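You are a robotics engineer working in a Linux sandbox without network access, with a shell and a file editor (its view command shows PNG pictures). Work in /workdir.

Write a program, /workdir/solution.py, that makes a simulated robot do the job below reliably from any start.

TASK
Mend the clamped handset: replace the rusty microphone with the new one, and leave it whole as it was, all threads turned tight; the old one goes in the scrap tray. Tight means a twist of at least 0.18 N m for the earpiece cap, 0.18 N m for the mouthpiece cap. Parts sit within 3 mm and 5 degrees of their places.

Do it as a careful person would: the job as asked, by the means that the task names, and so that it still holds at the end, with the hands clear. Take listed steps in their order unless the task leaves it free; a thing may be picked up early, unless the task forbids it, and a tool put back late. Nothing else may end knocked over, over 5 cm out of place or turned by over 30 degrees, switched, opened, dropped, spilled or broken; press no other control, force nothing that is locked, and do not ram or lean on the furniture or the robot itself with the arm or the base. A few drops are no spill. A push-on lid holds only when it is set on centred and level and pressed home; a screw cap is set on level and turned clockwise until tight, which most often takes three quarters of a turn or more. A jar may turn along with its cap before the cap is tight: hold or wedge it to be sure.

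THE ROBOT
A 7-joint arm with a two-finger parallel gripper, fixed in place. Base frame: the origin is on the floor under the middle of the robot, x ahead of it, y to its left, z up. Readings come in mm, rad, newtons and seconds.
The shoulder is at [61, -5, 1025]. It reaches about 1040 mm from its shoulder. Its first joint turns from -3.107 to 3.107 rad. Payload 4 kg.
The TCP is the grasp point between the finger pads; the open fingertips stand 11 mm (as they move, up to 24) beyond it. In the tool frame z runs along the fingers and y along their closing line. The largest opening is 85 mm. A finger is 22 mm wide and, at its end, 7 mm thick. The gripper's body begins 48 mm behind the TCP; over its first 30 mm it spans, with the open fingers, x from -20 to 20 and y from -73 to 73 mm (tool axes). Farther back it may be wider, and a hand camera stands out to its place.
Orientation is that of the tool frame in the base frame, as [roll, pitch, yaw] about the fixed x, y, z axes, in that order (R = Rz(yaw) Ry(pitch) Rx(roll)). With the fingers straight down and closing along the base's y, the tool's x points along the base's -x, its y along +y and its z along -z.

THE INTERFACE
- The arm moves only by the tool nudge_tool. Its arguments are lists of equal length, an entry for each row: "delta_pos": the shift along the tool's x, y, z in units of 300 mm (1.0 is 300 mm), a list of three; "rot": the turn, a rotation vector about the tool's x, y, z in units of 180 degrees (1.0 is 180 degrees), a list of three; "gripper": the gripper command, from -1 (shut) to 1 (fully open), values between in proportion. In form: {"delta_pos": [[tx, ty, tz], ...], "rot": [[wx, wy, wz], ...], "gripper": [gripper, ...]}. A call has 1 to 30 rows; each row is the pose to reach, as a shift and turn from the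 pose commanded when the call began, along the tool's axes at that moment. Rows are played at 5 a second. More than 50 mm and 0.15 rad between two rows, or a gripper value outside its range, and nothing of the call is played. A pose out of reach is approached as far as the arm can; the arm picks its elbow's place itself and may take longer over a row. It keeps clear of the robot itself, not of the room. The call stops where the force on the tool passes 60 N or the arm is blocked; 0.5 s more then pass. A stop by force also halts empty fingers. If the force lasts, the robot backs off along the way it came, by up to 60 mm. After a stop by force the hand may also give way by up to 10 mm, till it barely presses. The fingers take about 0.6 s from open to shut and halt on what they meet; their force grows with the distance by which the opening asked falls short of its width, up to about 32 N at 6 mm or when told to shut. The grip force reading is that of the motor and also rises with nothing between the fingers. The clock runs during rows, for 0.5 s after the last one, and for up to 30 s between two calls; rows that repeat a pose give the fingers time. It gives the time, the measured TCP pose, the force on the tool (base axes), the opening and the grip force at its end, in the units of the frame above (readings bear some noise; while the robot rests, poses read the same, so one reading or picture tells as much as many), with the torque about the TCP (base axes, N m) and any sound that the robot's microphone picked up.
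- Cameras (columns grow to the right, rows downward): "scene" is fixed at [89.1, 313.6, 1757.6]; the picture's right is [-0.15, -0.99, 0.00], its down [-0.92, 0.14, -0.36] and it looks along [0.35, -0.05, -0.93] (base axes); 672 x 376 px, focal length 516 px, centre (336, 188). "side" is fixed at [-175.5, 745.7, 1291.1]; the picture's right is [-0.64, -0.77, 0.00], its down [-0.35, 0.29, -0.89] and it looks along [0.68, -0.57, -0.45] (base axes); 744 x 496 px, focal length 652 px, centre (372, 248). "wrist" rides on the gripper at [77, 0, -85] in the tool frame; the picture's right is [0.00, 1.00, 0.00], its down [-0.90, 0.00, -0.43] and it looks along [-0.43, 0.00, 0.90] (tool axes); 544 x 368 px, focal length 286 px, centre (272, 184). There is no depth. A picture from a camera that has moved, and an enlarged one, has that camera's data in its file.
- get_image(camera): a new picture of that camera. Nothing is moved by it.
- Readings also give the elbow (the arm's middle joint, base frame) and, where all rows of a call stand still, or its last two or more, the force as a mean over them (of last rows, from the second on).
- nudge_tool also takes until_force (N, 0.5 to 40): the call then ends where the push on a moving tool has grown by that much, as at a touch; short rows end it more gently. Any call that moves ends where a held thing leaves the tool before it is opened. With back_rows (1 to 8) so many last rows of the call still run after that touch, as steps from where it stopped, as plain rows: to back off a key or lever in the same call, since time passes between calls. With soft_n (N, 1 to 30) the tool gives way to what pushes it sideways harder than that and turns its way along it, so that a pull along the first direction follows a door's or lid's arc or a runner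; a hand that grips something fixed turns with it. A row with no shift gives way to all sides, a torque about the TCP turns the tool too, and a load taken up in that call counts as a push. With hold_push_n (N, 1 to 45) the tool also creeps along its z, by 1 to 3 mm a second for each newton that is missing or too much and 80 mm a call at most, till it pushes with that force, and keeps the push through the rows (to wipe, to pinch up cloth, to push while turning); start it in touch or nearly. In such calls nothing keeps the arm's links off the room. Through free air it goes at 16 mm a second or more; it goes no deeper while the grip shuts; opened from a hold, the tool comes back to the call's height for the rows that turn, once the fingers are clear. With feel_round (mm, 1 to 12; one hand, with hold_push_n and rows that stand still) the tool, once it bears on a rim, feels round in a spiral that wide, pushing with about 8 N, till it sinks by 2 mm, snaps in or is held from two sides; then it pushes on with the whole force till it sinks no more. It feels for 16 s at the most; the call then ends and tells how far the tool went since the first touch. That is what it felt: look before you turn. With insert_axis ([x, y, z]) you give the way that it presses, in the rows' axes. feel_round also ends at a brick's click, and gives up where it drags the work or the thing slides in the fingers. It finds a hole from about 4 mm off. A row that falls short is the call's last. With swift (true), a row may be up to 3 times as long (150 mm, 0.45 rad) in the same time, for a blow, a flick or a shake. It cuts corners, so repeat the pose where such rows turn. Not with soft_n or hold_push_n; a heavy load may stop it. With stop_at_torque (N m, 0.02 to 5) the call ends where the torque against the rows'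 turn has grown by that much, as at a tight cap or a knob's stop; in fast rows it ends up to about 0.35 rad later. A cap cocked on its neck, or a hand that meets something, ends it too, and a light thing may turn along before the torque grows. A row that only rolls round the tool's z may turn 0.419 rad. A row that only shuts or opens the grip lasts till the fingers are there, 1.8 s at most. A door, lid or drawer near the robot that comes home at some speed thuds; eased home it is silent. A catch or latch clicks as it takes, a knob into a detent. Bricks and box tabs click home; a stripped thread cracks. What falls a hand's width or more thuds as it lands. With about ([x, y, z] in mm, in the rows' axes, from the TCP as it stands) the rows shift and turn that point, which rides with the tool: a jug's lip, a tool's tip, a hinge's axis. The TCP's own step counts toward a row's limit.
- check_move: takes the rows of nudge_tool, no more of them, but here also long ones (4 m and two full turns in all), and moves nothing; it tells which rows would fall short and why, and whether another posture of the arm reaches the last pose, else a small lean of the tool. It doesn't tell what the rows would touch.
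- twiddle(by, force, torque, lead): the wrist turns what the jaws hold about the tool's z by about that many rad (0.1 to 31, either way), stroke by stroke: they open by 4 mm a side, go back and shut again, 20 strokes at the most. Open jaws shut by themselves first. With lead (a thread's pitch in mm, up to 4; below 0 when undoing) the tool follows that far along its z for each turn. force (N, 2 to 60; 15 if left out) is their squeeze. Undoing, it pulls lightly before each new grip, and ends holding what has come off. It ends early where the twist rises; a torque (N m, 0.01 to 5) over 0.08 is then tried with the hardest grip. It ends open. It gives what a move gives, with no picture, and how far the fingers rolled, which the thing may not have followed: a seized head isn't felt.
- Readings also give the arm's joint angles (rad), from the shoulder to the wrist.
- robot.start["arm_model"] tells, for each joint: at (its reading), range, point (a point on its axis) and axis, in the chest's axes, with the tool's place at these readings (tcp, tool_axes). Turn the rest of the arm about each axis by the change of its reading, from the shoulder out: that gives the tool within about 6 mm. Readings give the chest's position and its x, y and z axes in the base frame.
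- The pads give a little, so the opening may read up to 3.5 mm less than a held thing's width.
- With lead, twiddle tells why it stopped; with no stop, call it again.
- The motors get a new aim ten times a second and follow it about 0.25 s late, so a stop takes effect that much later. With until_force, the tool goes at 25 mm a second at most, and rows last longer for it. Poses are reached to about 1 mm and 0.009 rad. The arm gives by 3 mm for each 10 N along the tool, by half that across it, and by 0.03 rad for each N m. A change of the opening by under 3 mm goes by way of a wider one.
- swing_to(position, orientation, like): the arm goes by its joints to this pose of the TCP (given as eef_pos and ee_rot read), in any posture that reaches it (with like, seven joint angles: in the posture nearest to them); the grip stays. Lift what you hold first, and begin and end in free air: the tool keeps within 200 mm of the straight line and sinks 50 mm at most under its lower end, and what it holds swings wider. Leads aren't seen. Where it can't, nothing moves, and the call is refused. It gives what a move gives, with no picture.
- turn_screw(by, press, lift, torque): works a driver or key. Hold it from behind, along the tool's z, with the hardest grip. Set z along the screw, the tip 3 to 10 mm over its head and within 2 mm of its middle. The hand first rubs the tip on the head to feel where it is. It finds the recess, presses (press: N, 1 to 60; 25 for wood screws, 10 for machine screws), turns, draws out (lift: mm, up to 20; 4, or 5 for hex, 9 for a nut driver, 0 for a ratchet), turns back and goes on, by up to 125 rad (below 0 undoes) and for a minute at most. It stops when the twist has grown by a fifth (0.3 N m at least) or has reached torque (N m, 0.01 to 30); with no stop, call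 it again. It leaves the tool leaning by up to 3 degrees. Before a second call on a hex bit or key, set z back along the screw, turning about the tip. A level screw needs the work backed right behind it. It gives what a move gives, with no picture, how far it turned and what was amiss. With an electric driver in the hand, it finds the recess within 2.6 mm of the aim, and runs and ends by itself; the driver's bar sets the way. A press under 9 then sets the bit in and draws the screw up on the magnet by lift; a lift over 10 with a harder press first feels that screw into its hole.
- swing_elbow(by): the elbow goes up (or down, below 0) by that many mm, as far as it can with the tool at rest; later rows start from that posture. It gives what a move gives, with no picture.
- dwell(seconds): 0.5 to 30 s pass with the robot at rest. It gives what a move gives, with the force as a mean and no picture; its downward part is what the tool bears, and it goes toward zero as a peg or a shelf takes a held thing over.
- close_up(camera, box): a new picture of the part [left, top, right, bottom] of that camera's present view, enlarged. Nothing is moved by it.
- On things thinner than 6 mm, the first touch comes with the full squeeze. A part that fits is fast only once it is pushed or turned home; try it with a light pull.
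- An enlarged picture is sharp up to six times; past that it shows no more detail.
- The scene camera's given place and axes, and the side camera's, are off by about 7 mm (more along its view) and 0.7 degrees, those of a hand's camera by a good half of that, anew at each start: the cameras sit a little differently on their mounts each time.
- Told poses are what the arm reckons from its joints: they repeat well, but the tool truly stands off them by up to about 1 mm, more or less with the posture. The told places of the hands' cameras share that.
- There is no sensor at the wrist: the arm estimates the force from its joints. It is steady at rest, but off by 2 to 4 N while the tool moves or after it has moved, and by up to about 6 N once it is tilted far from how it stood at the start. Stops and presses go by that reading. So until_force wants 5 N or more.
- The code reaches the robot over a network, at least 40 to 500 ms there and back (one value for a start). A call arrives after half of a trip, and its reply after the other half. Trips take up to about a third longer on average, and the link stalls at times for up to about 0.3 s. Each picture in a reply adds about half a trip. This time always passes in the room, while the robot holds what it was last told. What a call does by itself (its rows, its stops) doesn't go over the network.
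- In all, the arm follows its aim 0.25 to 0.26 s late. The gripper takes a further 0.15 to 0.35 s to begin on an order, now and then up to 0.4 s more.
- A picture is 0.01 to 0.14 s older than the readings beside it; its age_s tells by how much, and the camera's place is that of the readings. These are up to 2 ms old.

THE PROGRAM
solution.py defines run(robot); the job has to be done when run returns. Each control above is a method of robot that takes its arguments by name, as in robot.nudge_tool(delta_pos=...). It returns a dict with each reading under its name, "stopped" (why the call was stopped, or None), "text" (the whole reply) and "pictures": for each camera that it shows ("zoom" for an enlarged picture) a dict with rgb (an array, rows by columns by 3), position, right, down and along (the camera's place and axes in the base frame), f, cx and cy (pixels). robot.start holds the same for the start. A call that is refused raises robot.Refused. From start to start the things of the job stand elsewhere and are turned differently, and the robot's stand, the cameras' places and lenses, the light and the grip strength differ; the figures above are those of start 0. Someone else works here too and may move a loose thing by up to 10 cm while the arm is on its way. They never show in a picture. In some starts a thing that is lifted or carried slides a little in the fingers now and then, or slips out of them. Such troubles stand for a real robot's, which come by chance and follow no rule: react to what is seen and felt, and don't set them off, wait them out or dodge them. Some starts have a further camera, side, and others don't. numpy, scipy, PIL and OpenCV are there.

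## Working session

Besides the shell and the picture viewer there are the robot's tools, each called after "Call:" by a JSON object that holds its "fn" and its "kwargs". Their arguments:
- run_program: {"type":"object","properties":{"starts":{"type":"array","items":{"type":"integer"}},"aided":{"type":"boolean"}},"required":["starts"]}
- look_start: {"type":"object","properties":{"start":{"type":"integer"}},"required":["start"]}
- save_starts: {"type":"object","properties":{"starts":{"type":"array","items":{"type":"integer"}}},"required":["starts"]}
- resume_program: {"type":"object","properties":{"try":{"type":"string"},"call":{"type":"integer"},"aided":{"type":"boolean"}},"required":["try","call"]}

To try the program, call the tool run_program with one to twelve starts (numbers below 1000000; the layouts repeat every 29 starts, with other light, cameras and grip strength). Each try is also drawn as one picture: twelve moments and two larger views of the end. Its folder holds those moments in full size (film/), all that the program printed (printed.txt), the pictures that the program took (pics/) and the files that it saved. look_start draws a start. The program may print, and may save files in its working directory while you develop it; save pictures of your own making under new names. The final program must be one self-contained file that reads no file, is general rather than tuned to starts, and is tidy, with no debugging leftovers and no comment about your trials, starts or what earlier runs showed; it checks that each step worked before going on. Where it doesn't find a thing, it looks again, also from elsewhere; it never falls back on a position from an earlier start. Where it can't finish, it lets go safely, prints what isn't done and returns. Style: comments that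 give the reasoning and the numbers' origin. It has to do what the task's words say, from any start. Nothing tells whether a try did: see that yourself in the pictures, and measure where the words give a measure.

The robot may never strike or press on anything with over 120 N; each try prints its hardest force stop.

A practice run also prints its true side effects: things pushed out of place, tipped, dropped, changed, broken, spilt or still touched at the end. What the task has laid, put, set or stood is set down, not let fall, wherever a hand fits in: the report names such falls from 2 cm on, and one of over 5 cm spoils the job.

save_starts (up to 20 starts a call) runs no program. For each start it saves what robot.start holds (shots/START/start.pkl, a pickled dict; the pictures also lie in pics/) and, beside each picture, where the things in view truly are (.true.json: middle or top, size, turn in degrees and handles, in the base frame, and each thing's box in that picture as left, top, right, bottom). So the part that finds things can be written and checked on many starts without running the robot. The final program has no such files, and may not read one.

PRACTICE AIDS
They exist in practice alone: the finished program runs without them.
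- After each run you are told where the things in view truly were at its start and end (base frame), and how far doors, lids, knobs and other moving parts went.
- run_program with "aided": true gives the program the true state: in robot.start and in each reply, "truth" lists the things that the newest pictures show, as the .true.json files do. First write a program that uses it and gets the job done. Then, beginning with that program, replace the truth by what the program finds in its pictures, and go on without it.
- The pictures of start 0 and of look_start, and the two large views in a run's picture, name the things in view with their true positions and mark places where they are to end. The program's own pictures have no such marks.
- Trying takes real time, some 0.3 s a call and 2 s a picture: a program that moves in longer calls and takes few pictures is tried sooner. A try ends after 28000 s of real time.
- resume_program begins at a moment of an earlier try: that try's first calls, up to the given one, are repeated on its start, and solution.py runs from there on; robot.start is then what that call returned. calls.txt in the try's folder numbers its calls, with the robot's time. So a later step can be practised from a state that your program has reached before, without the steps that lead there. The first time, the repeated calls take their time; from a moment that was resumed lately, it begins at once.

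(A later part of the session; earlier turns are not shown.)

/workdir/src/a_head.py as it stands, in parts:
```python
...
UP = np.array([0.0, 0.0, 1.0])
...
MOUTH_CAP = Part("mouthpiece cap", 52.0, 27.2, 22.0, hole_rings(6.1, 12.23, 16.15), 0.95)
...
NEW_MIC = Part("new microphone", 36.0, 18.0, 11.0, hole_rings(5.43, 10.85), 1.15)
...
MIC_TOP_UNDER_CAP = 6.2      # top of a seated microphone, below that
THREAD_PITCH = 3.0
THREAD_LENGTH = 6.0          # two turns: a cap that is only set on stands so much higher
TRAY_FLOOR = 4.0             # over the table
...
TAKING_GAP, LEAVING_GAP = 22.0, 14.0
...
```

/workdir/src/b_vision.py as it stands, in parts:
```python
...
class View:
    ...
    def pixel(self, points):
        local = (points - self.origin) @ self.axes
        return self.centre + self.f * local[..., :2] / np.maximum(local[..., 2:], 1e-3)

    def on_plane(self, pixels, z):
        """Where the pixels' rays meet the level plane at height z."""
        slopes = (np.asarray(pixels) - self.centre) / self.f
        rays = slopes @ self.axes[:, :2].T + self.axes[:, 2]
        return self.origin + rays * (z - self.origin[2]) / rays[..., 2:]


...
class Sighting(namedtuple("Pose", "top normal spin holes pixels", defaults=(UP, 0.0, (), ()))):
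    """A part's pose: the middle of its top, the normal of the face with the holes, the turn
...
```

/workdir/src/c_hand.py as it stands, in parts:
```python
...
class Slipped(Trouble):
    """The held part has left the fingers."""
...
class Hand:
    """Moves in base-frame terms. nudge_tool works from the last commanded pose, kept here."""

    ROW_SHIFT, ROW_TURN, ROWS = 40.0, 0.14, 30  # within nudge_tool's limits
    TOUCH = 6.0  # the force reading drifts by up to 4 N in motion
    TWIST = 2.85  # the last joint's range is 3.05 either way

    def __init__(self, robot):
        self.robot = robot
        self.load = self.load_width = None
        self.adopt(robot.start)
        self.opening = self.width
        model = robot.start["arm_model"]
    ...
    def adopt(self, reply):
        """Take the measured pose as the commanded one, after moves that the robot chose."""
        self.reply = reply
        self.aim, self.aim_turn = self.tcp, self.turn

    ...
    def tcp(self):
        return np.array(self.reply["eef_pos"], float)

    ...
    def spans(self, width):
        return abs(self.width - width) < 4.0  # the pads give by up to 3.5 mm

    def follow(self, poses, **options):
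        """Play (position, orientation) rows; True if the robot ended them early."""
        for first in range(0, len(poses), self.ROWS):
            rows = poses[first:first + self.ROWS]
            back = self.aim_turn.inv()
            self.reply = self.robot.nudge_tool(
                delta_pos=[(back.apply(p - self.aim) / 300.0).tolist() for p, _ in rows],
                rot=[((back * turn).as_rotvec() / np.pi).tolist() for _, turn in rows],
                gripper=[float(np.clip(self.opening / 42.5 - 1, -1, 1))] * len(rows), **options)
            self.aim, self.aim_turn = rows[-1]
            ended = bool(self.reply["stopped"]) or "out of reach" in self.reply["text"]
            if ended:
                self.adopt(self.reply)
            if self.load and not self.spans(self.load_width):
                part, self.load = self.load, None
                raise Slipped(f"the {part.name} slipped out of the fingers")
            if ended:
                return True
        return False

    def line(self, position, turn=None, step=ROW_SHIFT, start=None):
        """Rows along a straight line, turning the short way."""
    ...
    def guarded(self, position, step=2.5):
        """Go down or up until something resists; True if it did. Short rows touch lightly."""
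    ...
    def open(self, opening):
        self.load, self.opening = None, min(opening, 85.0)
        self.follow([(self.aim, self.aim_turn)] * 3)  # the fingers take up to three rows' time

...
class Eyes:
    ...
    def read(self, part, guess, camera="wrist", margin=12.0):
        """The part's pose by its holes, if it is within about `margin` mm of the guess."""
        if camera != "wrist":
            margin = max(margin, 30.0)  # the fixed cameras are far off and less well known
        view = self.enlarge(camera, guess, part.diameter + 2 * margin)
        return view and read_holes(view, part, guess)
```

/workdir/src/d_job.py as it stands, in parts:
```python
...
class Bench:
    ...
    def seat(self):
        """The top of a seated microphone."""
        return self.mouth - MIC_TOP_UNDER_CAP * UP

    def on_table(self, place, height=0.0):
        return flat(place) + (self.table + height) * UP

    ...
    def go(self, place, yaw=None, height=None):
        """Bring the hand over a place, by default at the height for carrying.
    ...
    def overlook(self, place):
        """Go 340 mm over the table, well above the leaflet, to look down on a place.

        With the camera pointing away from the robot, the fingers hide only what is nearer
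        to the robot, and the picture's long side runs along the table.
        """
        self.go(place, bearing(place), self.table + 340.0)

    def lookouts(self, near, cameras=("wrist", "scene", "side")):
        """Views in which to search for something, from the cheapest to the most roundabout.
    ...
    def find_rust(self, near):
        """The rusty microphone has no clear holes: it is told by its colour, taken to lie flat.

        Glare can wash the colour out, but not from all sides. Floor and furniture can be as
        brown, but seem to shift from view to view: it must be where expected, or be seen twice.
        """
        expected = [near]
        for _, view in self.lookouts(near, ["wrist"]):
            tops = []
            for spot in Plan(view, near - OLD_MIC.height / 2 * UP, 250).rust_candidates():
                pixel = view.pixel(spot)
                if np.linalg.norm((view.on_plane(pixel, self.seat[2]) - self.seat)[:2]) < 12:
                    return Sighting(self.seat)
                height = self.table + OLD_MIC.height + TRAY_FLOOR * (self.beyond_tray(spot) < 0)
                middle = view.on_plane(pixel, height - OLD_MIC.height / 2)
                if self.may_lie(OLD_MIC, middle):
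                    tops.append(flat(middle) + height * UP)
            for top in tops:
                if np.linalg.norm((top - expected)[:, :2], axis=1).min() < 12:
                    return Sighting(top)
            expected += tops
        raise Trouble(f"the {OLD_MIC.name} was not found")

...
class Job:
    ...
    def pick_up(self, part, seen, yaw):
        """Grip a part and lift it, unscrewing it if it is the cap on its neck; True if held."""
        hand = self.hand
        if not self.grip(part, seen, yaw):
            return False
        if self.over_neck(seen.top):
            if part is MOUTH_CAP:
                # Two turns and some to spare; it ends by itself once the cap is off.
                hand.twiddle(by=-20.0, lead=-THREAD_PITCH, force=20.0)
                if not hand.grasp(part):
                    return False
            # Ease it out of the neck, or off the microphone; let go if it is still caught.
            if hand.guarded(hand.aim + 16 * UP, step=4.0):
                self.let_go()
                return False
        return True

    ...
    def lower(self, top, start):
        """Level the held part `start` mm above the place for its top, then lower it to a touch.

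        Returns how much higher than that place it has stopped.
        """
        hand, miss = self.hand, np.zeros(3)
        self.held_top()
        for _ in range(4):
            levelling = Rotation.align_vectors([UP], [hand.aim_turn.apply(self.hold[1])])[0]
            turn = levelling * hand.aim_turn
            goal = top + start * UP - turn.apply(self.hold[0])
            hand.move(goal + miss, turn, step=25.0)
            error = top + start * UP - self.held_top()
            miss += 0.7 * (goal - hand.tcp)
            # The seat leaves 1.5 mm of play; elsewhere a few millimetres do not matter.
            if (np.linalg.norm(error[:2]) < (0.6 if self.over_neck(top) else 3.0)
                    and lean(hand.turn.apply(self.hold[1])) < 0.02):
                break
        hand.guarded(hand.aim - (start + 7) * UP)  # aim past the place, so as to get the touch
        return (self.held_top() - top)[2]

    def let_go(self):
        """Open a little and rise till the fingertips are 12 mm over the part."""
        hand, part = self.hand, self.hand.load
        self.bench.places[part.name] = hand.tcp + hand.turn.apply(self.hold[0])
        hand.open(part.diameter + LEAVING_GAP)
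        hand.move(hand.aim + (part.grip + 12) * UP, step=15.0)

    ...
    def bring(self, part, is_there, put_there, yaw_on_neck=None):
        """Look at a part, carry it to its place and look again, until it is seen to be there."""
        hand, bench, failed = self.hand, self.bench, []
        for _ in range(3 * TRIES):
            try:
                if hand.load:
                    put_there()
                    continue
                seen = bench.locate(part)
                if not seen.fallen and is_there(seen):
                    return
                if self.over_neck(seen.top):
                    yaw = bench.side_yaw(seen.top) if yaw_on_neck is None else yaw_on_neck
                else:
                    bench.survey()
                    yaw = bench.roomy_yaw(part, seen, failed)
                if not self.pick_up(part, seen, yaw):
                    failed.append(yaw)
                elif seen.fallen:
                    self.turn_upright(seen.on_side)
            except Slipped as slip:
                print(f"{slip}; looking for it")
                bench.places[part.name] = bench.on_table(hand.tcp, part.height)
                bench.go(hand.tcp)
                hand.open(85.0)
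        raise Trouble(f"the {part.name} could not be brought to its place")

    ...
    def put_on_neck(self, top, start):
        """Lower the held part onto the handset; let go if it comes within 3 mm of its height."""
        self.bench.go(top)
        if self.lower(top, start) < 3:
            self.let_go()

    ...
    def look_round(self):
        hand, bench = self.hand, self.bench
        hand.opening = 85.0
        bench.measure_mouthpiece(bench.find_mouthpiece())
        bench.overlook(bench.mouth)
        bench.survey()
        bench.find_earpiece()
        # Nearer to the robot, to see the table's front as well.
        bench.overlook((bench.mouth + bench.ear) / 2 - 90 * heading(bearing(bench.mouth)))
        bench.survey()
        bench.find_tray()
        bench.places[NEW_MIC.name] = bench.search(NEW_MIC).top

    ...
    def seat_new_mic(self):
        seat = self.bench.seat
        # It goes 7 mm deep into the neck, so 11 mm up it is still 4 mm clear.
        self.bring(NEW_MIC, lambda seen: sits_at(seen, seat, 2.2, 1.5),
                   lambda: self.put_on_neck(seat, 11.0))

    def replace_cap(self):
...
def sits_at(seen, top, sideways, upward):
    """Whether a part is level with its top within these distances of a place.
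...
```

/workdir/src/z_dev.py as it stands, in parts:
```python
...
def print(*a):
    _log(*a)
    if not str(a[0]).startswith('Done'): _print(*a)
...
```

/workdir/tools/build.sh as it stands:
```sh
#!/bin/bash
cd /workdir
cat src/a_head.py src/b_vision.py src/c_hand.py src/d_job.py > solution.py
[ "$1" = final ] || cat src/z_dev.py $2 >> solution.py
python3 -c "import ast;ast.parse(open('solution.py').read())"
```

```bash
cd /workdir && python3 - <<'E'
def edit(p, pairs):
    s=open(p).read()
    for a,b in pairs:
        assert s.count(a)==1, (p,a,s.count(a))
        s=s.replace(a,b)
    open(p,'w').write(s)
edit('src/c_hand.py',[
('''        for _ in range(4):
            before = self.tcp[2]
            if not self.follow(self.line(position, step=step), until_force=self.TOUCH):
                return abs(self.tcp[2] - position[2]) > 2.0  # held back, if only lightly
''','''        start, way = self.tcp[2], abs(position[2] - self.aim[2])
        for _ in range(4):
            before = self.tcp[2]
            if not self.follow(self.line(position, step=step), until_force=self.TOUCH):
                # It may still be held back lightly: the arm gives 2 mm under a touch's force.
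                # Go by the way made, as the arm can hang that far off its aim all along.
                return abs(self.tcp[2] - start) < way - 2.0
'''),
])
edit('src/d_job.py',[
('''            # Ease it out of the neck, or off the microphone; let go if it is still caught.
            if hand.guarded(hand.aim + 16 * UP, step=4.0):
                self.let_go()
''','''            # Ease it out of the neck, or off the microphone; if it catches, leave it as it was.
            start = hand.aim
            if hand.guarded(start + 16 * UP, step=4.0):
                hand.guarded(start)
                self.let_go()
'''),
('''                pixel = view.pixel(spot)
                if np.linalg.norm((view.on_plane(pixel, self.seat[2]) - self.seat)[:2]) < 12:
                    return Sighting(self.seat)
''','''                pixel = view.pixel(spot)
                on_neck = view.on_plane(pixel, self.seat[2])
                if np.linalg.norm(on_neck - self.seat) < 12:
                    return Sighting(self.seat)
                if np.linalg.norm(on_neck - self.seat) < MOUTH_CAP.diameter / 2:
                    tops.append(on_neck + SEAT_DEPTH * UP)  # it may have lodged on the neck's rim
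'''),
('''        # It goes 7 mm deep into the neck, so 11 mm up it is still 4 mm clear.
        self.bring(NEW_MIC, lambda seen: sits_at(seen, seat, 2.2, 1.5),
                   lambda: self.put_on_neck(seat, 11.0))
''','''        # It is lined up 4 mm over the neck's rim.
        self.bring(NEW_MIC, lambda seen: sits_at(seen, seat, 2.2, 1.5),
                   lambda: self.put_on_neck(seat, SEAT_DEPTH + 4.0))
'''),
])
edit('src/a_head.py',[('THREAD_PITCH = 3.0\n','SEAT_DEPTH = 7.0             # how far it is sunk into the neck\nTHREAD_PITCH = 3.0\n')])
E
tools/build.sh dev src/z_drop.py
```

```text
(no output)
```

Call:
{"fn": "run_program", "kwargs": {"starts": [23,18], "aided": true}}

```text
start 23: the program ran to its end; ended at 250 s after 101 calls; force stops 0; side effects: none; picture: runs/024_start23/film.png
truly, at the start (base frame, mm): new microphone middle [341.0, 449.0, 749.0], turned 115.0 degrees; earpiece cap middle [477.0, 414.0, 802.0], turned -45.0 degrees; mouthpiece cap middle [583.0, 308.0, 803.0], turned -45.0 degrees; scrap tray top [521.0, 167.0, 744.0], turned -59.0 degrees; scrap tray middle [521.0, 167.0, 755.0], turned 121.0 degrees
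truly, at the end (base frame, mm): new microphone middle [346.0, 458.0, 749.0], turned 115.0 degrees; earpiece cap middle [477.0, 414.0, 802.0], turned -45.0 degrees; mouthpiece cap middle [438.0, 278.0, 754.0], turned 43.0 degrees; rusty microphone middle [528.0, 172.0, 753.0], turned 93.0 degrees; scrap tray top [521.0, 167.0, 744.0], turned -59.0 degrees; blue plug middle [260.0, 631.0, 744.0], turned -45.0 degrees; blue lead middle [158.0, 568.0, 742.0]; pocket router middle [342.0, 703.0, 768.0], turned -45.0 degrees; blue plug middle [220.0, 670.0, 744.0], turned -45.0 degrees; travel speaker middle [267.0, 769.0, 775.0], turned -45.0 degrees; green plug middle [172.0, 719.0, 744.0], turned -45.0 degrees; scrap tray middle [521.0, 167.0, 755.0], turned 121.0 degrees; handset leaflet middle [704.0, 568.0, 873.0], turned -39.0 degrees; green lead middle [70.0, 656.0, 742.0]; green plug middle [132.0, 759.0, 744.0], turned -45.0 degrees
truly, parts that move: television power button slides from 0 (shut) to 2 (open) mm: -0 at the start, -0 to -0 on the way, -0 at the end
DROP mouthpiece cap 1.0 [433.3 277.  866.9]
the mouthpiece cap slipped out of the fingers; looking for it
DROP rusty microphone 0.08 [574.8 294.  866.7]
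the rusty microphone slipped out of the fingers; looking for it
the new microphone slipped out of the fingers; looking for it
Stopped: the arm was stopped on its way: stopped in row 1: the held thing left the tool; the commanded pose is now the measured one. Not done: seat the new microphone; screw the mouthpiece cap on tight; make sure that the earpiece cap is tight
t=249.5 calls=101 overlook=5 find_tray=1 search:new=1 parking_spot=2 locate:mouthpiece=2 pick_up:mouthpiece=1 locate:rusty=3 find_rust=3 pick_up:rusty=2 lower=1 locate:new=1 pick_up:new=1

start 18: the program ran to its end; ended at 550 s after 424 calls; force stops 0; side effects: hs mic on the floor; picture: runs/024_start18/film.png
truly, at the start (base frame, mm): new microphone middle [568.0, 290.0, 749.0], turned -169.0 degrees; earpiece cap middle [407.0, 484.0, 802.0], turned -45.0 degrees; mouthpiece cap middle [513.0, 378.0, 803.0], turned -45.0 degrees; scrap tray top [348.0, 351.0, 744.0], turned -80.0 degrees; scrap tray middle [348.0, 351.0, 755.0], turned 100.0 degrees
truly, at the end (base frame, mm): new microphone middle [744.0, -854.0, 18.0], turned 111.0 degrees; earpiece cap middle [407.0, 484.0, 802.0], turned -45.0 degrees; mouthpiece cap middle [183.0, 530.0, 754.0], turned 18.0 degrees; rusty microphone middle [348.0, 350.0, 753.0], turned 111.0 degrees; scrap tray top [348.0, 351.0, 744.0], turned -80.0 degrees; scrap tray middle [348.0, 351.0, 755.0], turned 100.0 degrees
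DROP mouthpiece cap 0.27 [499.  339.1 867.7]
the mouthpiece cap slipped out of the fingers; looking for it
DROP rusty microphone 0.66 [382.  350.8 867.5]
the rusty microphone slipped out of the fingers; looking for it
DROP new microphone 0.8 [525.2 360.3 866.4]
the new microphone slipped out of the fingers; looking for it
Stopped: the new microphone was not found. Not done: seat the new microphone; screw the mouthpiece cap on tight; make sure that the earpiece cap is tight
t=550.1 calls=424 overlook=19 find_tray=1 search:new=2 parking_spot=2 locate:mouthpiece=3 pick_up:mouthpiece=2 search:mouthpiece=1 examine:mouthpiece=2 turning_spot:mouthpiece=1 lower=2 quarter_turn:mouthpiece=2 locate:rusty=3 find_rust=4 pick_up:rusty=2 locate:new=2 pick_up:new=1 examine:new=4
```

```bash
cd /workdir && tail -16 runs/024_start23/log.txt | cut -c1-230
```

```text
   #92 nudge t235.8 p[340.1, 447.4, 790.4] y2.492 w58.3 g0.0 Fz0.1 Tz-0.02 j7 0.969   
   #93 close_up {'camera': 'wrist', 'box': [213, 161, 337, 285]}
      read new microphone [340.99 448.52 758.6 ] -> (array([341.3 , 448.39, 758.62]), array([ 0.09, -0.07]), -5.1, 19)
   #94 nudge t238.4 p[341.1, 447.0, 771.8] y2.492 w58.3 g0.0 Fz0.0 Tz-0.03 j7 0.946 {'until_force': 6.0}  
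   #95 nudge t239.8 p[340.9, 447.3, 770.2] y2.492 w58.3 g0.2 Fz0.3 Tz-0.01 j7 0.944   
   #96 nudge t241.1 p[340.6, 448.2, 770.5] y2.492 w58.3 g0.2 Fz-0.4 Tz-0.09 j7 0.944   
   #97 nudge t242.5 p[341.5, 448.8, 770.3] y2.492 w58.3 g0.1 Fz-0.1 Tz-0.2 j7 0.946   
   #98 nudge t244.6 p[341.5, 448.8, 770.4] y2.492 w35.6 g41.8 Fz-0.4 Tz-0.22 j7 0.946   
  < pick_up:new True
   #99 nudge t246.4 p[341.5, 449.1, 867.4] y2.492 w0.0 g33.4 Fz-2.6 Tz-0.07 j7 1.025   
      TRUE new microphone [346.0, 458.0, 749.0] 115.0 0
the new microphone slipped out of the fingers; looking for it
   #100 nudge t247.6 p[341.6, 449.1, 866.7] y2.492 w0.0 g34.0 Fz-2.1 Tz-0.04 j7 1.026  stopped in row 1: the held thing left the tool; the commanded pose is now the measured one 
Stopped: the arm was stopped on its way: stopped in row 1: the held thing left the tool; the commanded pose is now the measured one. Not done: seat the new microphone; screw the mouthpiece cap on tight; make sure that the earpiece
   #101 nudge t249.5 p[341.7, 448.8, 970.3] y2.492 w0.0 g33.2 Fz-1.1 Tz-0.31 j7 1.101   
t=249.5 calls=101 overlook=5 find_tray=1 search:new=1 parking_spot=2 locate:mouthpiece=2 pick_up:mouthpiece=1 locate:rusty=3 find_rust=3 pick_up:rusty=2 lower=1 locate:new=1 pick_up:new=1
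```

```bash
cd /workdir && python3 - <<'E'
def edit(p, pairs):
    s=open(p).read()
    for a,b in pairs:
        assert s.count(a)==1, (p,a,s.count(a))
        s=s.replace(a,b)
    open(p,'w').write(s)
edit('src/c_hand.py',[
('''            if self.load and not self.spans(self.load_width):
                part, self.load = self.load, None
                raise Slipped(f"the {part.name} slipped out of the fingers")
''','''            # The robot's own word of a loss can come a call later than the fingers show it.
            if ("held thing left" in self.reply["text"]
                    or (self.load and not self.spans(self.load_width))):
                self.load = None
                raise Slipped("a part slipped out of the fingers")
'''),
])
edit('src/d_job.py',[
('''            except Slipped as slip:
                print(f"{slip}; looking for it")
                bench.places[part.name] = bench.on_table(hand.tcp, part.height)
                bench.go(hand.tcp)
                hand.open(85.0)
''','''            except Slipped:
                print(f"The {part.name} slipped out of the fingers; looking for it")
                bench.places[part.name] = bench.on_table(hand.tcp, part.height)
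                hand.opening = part.diameter + LEAVING_GAP
'''),
('''        With the camera pointing away from the robot, the fingers hide only what is nearer
        to the robot, and the picture's long side runs along the table.
        """
''','''        With the camera pointing away from the robot, the fingers hide only what is nearer
        to the robot, and the picture's long side runs along the table.
        """
        if not self.hand.load:
            self.hand.opening = Hand.WIDEST  # to see between them
'''),
('hand.opening = 85.0','hand.opening = Hand.WIDEST'),
])
edit('src/c_hand.py',[
('''    TOUCH = 6.0  #''','''    WIDEST = 85.0
    TOUCH = 6.0  #'''),
('''gripper=[float(np.clip(self.opening / 42.5 - 1, -1, 1))] * len(rows), **options)''',
 '''gripper=[float(np.clip(2 * self.opening / self.WIDEST - 1, -1, 1))] * len(rows),
                **options)'''),
('self.load, self.opening = None, min(opening, 85.0)','self.load, self.opening = None, opening'),
])
E
grep -n "TEXT\|stopped" runs/020_start24/log.txt | grep -i "left" | head -3 | cut -c1-260
python3 - <<'E'
import glob
print(open('/workdir/runs/024_start23/calls.txt').read()[-700:])
E
tools/build.sh dev src/z_drop.py
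```

```text
181:   #96 nudge t188.1 p[529.1, 291.6, 867.8] y-1.114 w0.0 g20.7 Fz-0.9 Tz0.07 j7 -1.501  stopped in row 8: the held thing left the tool; the commanded pose is now the measured one 
291:   #155 nudge t250.7 p[185.2, 499.2, 865.8] y-0.768 w0.0 g14.6 Fz1.2 Tz0.22 j7 -1.967  stopped in row 14: the held thing left the tool; the commanded pose is now the measured on {'heard': 'thud'}
tool
70 189.9 s get_image
71 190.7 s get_image
72 191.6 s get_image
73 198.6 s nudge_tool
74 200.6 s nudge_tool
75 201.9 s nudge_tool
76 203.3 s nudge_tool
77 205.2 s nudge_tool
78 210.2 s nudge_tool
79 210.6 s get_image
80 212.5 s nudge_tool
81 214.3 s nudge_tool
82 217.9 s nudge_tool
83 219.4 s nudge_tool
84 221.4 s nudge_tool
85 223.0 s nudge_tool
86 227.1 s nudge_tool
87 227.6 s get_image
88 228.3 s get_image
89 232.0 s nudge_tool
90 232.4 s close_up
91 233.1 s get_image
92 235.8 s nudge_tool
93 236.2 s close_up
94 238.4 s nudge_tool
95 239.8 s nudge_tool
96 241.1 s nudge_tool
97 242.5 s nudge_tool
98 244.6 s nudge_tool
99 246.4 s nudge_tool
100 247.6 s nudge_tool
101 249.5 s nudge_tool
```

```bash
cd /workdir && python3 - <<'E'
p='src/c_hand.py'
s=open(p).read()
a=s[s.index('            ended = bool(self.reply["stopped"])'):s.index('                self.load = None\n                raise Slipped')]
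b='''            why = self.reply["stopped"] or ""
            ended = bool(why) or "out of reach" in self.reply["text"]
            if ended:
                self.adopt(self.reply)
            # The robot's own word of a loss can come a call later than the fingers show it.
            if "held thing left" in why or (self.load and not self.spans(self.load_width)):
'''
open(p,'w').write(s.replace(a,b))
E
tools/build.sh dev src/z_drop.py; sed -n '/def follow/,/return False/p' src/c_hand.py
```

```text
    def follow(self, poses, **options):
        """Play (position, orientation) rows; True if the robot ended them early."""
        for first in range(0, len(poses), self.ROWS):
            rows = poses[first:first + self.ROWS]
            back = self.aim_turn.inv()
            self.reply = self.robot.nudge_tool(
                delta_pos=[(back.apply(p - self.aim) / 300.0).tolist() for p, _ in rows],
                rot=[((back * turn).as_rotvec() / np.pi).tolist() for _, turn in rows],
                gripper=[float(np.clip(2 * self.opening / self.WIDEST - 1, -1, 1))] * len(rows),
                **options)
            self.aim, self.aim_turn = rows[-1]
            why = self.reply["stopped"] or ""
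            ended = bool(why) or "out of reach" in self.reply["text"]
            if ended:
                self.adopt(self.reply)
            # The robot's own word of a loss can come a call later than the fingers show it.
            if "held thing left" in why or (self.load and not self.spans(self.load_width)):
                self.load = None
                raise Slipped("a part slipped out of the fingers")
            if ended:
                return True
        return False
```

Call:
{"fn": "run_program", "kwargs": {"starts": [23,9,27], "aided": true}}

```text
start 23: the program ran to its end; ended at 250 s after 130 calls; force stops 0; side effects: hs mouth cap on the floor; picture: runs/025_start23/film.png
truly, at the start (base frame, mm): new microphone middle [341.0, 449.0, 749.0], turned 115.0 degrees; earpiece cap middle [477.0, 414.0, 802.0], turned -45.0 degrees; mouthpiece cap middle [583.0, 308.0, 803.0], turned -45.0 degrees; scrap tray top [521.0, 167.0, 744.0], turned -59.0 degrees; scrap tray middle [521.0, 167.0, 755.0], turned 121.0 degrees
truly, at the end (base frame, mm): new microphone middle [341.0, 449.0, 749.0], turned 115.0 degrees; earpiece cap middle [477.0, 414.0, 802.0], turned -45.0 degrees; rusty microphone middle [583.0, 308.0, 802.0], turned -45.0 degrees; scrap tray top [521.0, 166.0, 744.0], turned -58.0 degrees; handset leaflet middle [704.0, 568.0, 873.0], turned -39.0 degrees; scrap tray middle [521.0, 166.0, 755.0], turned 122.0 degrees; pocket router middle [342.0, 703.0, 768.0], turned -45.0 degrees; blue plug middle [260.0, 631.0, 744.0], turned -45.0 degrees; television power button middle [725.0, 725.0, 1060.0], slid to -0.0 (shut 0.0, open 2.0); blue plug middle [220.0, 670.0, 744.0], turned -45.0 degrees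; blue lead middle [158.0, 568.0, 742.0]; travel speaker middle [267.0, 769.0, 775.0], turned -45.0 degrees
truly, parts that move: television power button slides from 0 (shut) to 2 (open) mm: -0 at the start, -0 to -0 on the way, -0 at the end
DROP mouthpiece cap 1.0 [433.8 276.8 867.4]
The mouthpiece cap slipped out of the fingers; looking for it
Stopped: the mouthpiece cap was not found. Not done: take off the mouthpiece cap; put the rusty microphone in the scrap tray; seat the new microphone; screw the mouthpiece cap on tight; make sure that the earpiece cap is tight
t=249.5 calls=130 overlook=9 find_tray=1 search:new=1 parking_spot=2 locate:mouthpiece=2 pick_up:mouthpiece=1 search:mouthpiece=1 examine:mouthpiece=2

start 9: the program ran to its end; ended at 869 s after 646 calls; force stops 0; side effects: none; picture: runs/025_start9/film.png
truly, at the start (base frame, mm): new microphone middle [335.0, 156.0, 749.0], turned 22.0 degrees; earpiece cap middle [407.0, 343.0, 802.0], turned -45.0 degrees; mouthpiece cap middle [513.0, 237.0, 803.0], turned -45.0 degrees; scrap tray top [227.0, 334.0, 744.0], turned 131.0 degrees; scrap tray middle [227.0, 334.0, 755.0], turned -49.0 degrees; handset leaflet middle [603.0, 488.0, 873.0], turned -53.0 degrees; blue plug middle [189.0, 560.0, 744.0], turned -45.0 degrees
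truly, at the end (base frame, mm): earpiece cap middle [407.0, 343.0, 802.0], turned -50.0 degrees; mouthpiece cap middle [513.0, 237.0, 803.0], turned 64.0 degrees; rusty microphone middle [221.0, 327.0, 753.0], turned -116.0 degrees; scrap tray top [227.0, 334.0, 744.0], turned 131.0 degrees; handset leaflet middle [603.0, 488.0, 873.0], turned -53.0 degrees; scrap tray middle [227.0, 334.0, 755.0], turned -49.0 degrees; pocket router middle [272.0, 632.0, 768.0], turned -45.0 degrees; blue plug middle [189.0, 560.0, 744.0], turned -45.0 degrees; television power button middle [655.0, 654.0, 1060.0], slid to -0.0 (shut 0.0, open 2.0); blue lead middle [87.0, 497.0, 742.0]; blue plug middle [150.0, 599.0, 744.0], turned -45.0 degrees
truly, parts that move: television power button slides from 0 (shut) to 2 (open) mm: -0 at the start, -0 to -0 on the way, -0 at the end
DROP mouthpiece cap 0.87 [458.6 133.8 866.7]
The mouthpiece cap slipped out of the fingers; looking for it
DROP rusty microphone 0.12 [473.6 245.5 867.3]
The rusty microphone slipped out of the fingers; looking for it
DROP new microphone 0.92 [498.  230.2 868.4]
The new microphone slipped out of the fingers; looking for it
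The new microphone slipped out of the fingers; looking for it
The new microphone slipped out of the fingers; looking for it
t=869.2 calls=646 overlook=19 find_tray=1 search:new=3 parking_spot=2 locate:mouthpiece=7 pick_up:mouthpiece=2 search:mouthpiece=1 locate:rusty=3 find_rust=3 pick_up:rusty=2 lower=5 locate:new=7 pick_up:new=6 examine:new=5 turning_spot:new=3 quarter_turn:new=4 tighten:mouthpiece=1 tighten:earpiece=1 locate:earpiece=2

start 27: the program ran to its end; ended at 615 s after 370 calls; force stops 0; side effects: none; picture: runs/025_start27/film.png
truly, at the start (base frame, mm): new microphone middle [387.0, 280.0, 749.0], turned -78.0 degrees; earpiece cap middle [477.0, 414.0, 802.0], turned -45.0 degrees; mouthpiece cap middle [583.0, 308.0, 803.0], turned -45.0 degrees; scrap tray top [304.0, 410.0, 744.0], turned 129.0 degrees; scrap tray middle [304.0, 410.0, 755.0], turned -51.0 degrees; blue lead middle [158.0, 568.0, 742.0]; blue plug middle [260.0, 631.0, 744.0], turned -45.0 degrees
truly, at the end (base frame, mm): new microphone middle [583.0, 308.0, 802.0], turned -130.0 degrees; earpiece cap middle [477.0, 414.0, 802.0], turned -48.0 degrees; mouthpiece cap middle [583.0, 308.0, 803.0], turned -15.0 degrees; rusty microphone middle [304.0, 409.0, 753.0], turned 86.0 degrees; scrap tray top [304.0, 410.0, 744.0], turned 129.0 degrees; scrap tray middle [304.0, 410.0, 755.0], turned -51.0 degrees; handset leaflet middle [759.0, 579.0, 873.0], turned -42.0 degrees; pocket router middle [342.0, 703.0, 768.0], turned -45.0 degrees; blue plug middle [260.0, 631.0, 744.0], turned -45.0 degrees; television power button middle [725.0, 725.0, 1060.0], slid to -0.0 (shut 0.0, open 2.0); blue lead middle [158.0, 568.0, 742.0]; blue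 plug middle [220.0, 670.0, 744.0], turned -45.0 degrees
truly, parts that move: television power button slides from 0 (shut) to 2 (open) mm: -0 at the start, -0 to -0 on the way, -0 at the end
DROP mouthpiece cap 0.63 [527.1 250.5 867.5]
The mouthpiece cap slipped out of the fingers; looking for it
DROP rusty microphone 0.54 [418.1 348.2 866.8]
The rusty microphone slipped out of the fingers; looking for it
DROP new microphone 0.77 [537.6 300.6 867.2]
The new microphone slipped out of the fingers; looking for it
DROP mouthpiece cap 0.1 [546.5 119.5 868.4]
The mouthpiece cap slipped out of the fingers; looking for it
t=615.3 calls=370 overlook=13 find_tray=1 search:new=2 parking_spot=2 locate:mouthpiece=9 pick_up:mouthpiece=4 search:mouthpiece=1 examine:mouthpiece=2 turning_spot:mouthpiece=1 lower=4 quarter_turn:mouthpiece=2 locate:rusty=3 find_rust=4 pick_up:rusty=2 locate:new=3 pick_up:new=2 tighten:mouthpiece=1 tighten:earpiece=1 locate:earpiece=2
```

```bash
cd /workdir && grep -n "TRUE" runs/025_start9/log.txt | tail -20; cat tools/build.sh; wc -l src/*.py
```

```text
1062:      TRUE new microphone [425.0, 37.0, 750.0] -136.0 1
1065:      TRUE new microphone [425.0, 37.0, 749.0] -136.0 0
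1084:      TRUE new microphone [424.0, 37.0, 749.0] -136.0 0
1087:      TRUE new microphone [512.0, 238.0, 845.0] -119.0 0
1090:      TRUE new microphone [512.0, 237.0, 845.0] -119.0 0
1093:      TRUE new microphone [512.0, 237.0, 812.0] -119.0 0
1095:      TRUE new microphone [512.0, 237.0, 813.0] -119.0 0
1101:      TRUE new microphone [513.0, 237.0, 814.0] -119.0 0
1105:      TRUE new microphone [512.0, 237.0, 812.0] -119.0 0
1109:      TRUE new microphone [513.0, 237.0, 802.0] -119.0 0
1111:      TRUE new microphone [512.0, 237.0, 802.0] -119.0 0
1113:      TRUE new microphone [513.0, 237.0, 802.0] -119.0 0
1138:      TRUE mouthpiece cap [507.0, 85.0, 754.0] 58.0 0
1141:      TRUE mouthpiece cap [512.0, 237.0, 854.0] 73.0 0
1144:      TRUE mouthpiece cap [512.0, 237.0, 855.0] 73.0 0
1147:      TRUE mouthpiece cap [512.0, 237.0, 829.0] 73.0 0
1151:      TRUE mouthpiece cap [513.0, 237.0, 809.0] 73.0 0
1176:      TRUE mouthpiece cap [513.0, 237.0, 803.0] 59.0 0
1190:      TRUE mouthpiece cap [513.0, 237.0, 803.0] 64.0 0
1212:      TRUE earpiece cap [407.0, 343.0, 802.0] -50.0 0
#!/bin/bash
cd /workdir
cat src/a_head.py src/b_vision.py src/c_hand.py src/d_job.py > solution.py
[ "$1" = final ] || cat src/z_dev.py $2 >> solution.py
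python3 -c "import ast;ast.parse(open('solution.py').read())"
   89 src/a_head.py
  361 src/b_vision.py
  256 src/c_hand.py
  659 src/d_job.py
   67 src/z_dev.py
   24 src/z_drop.py
   30 src/z_fall.py
 1486 total
```

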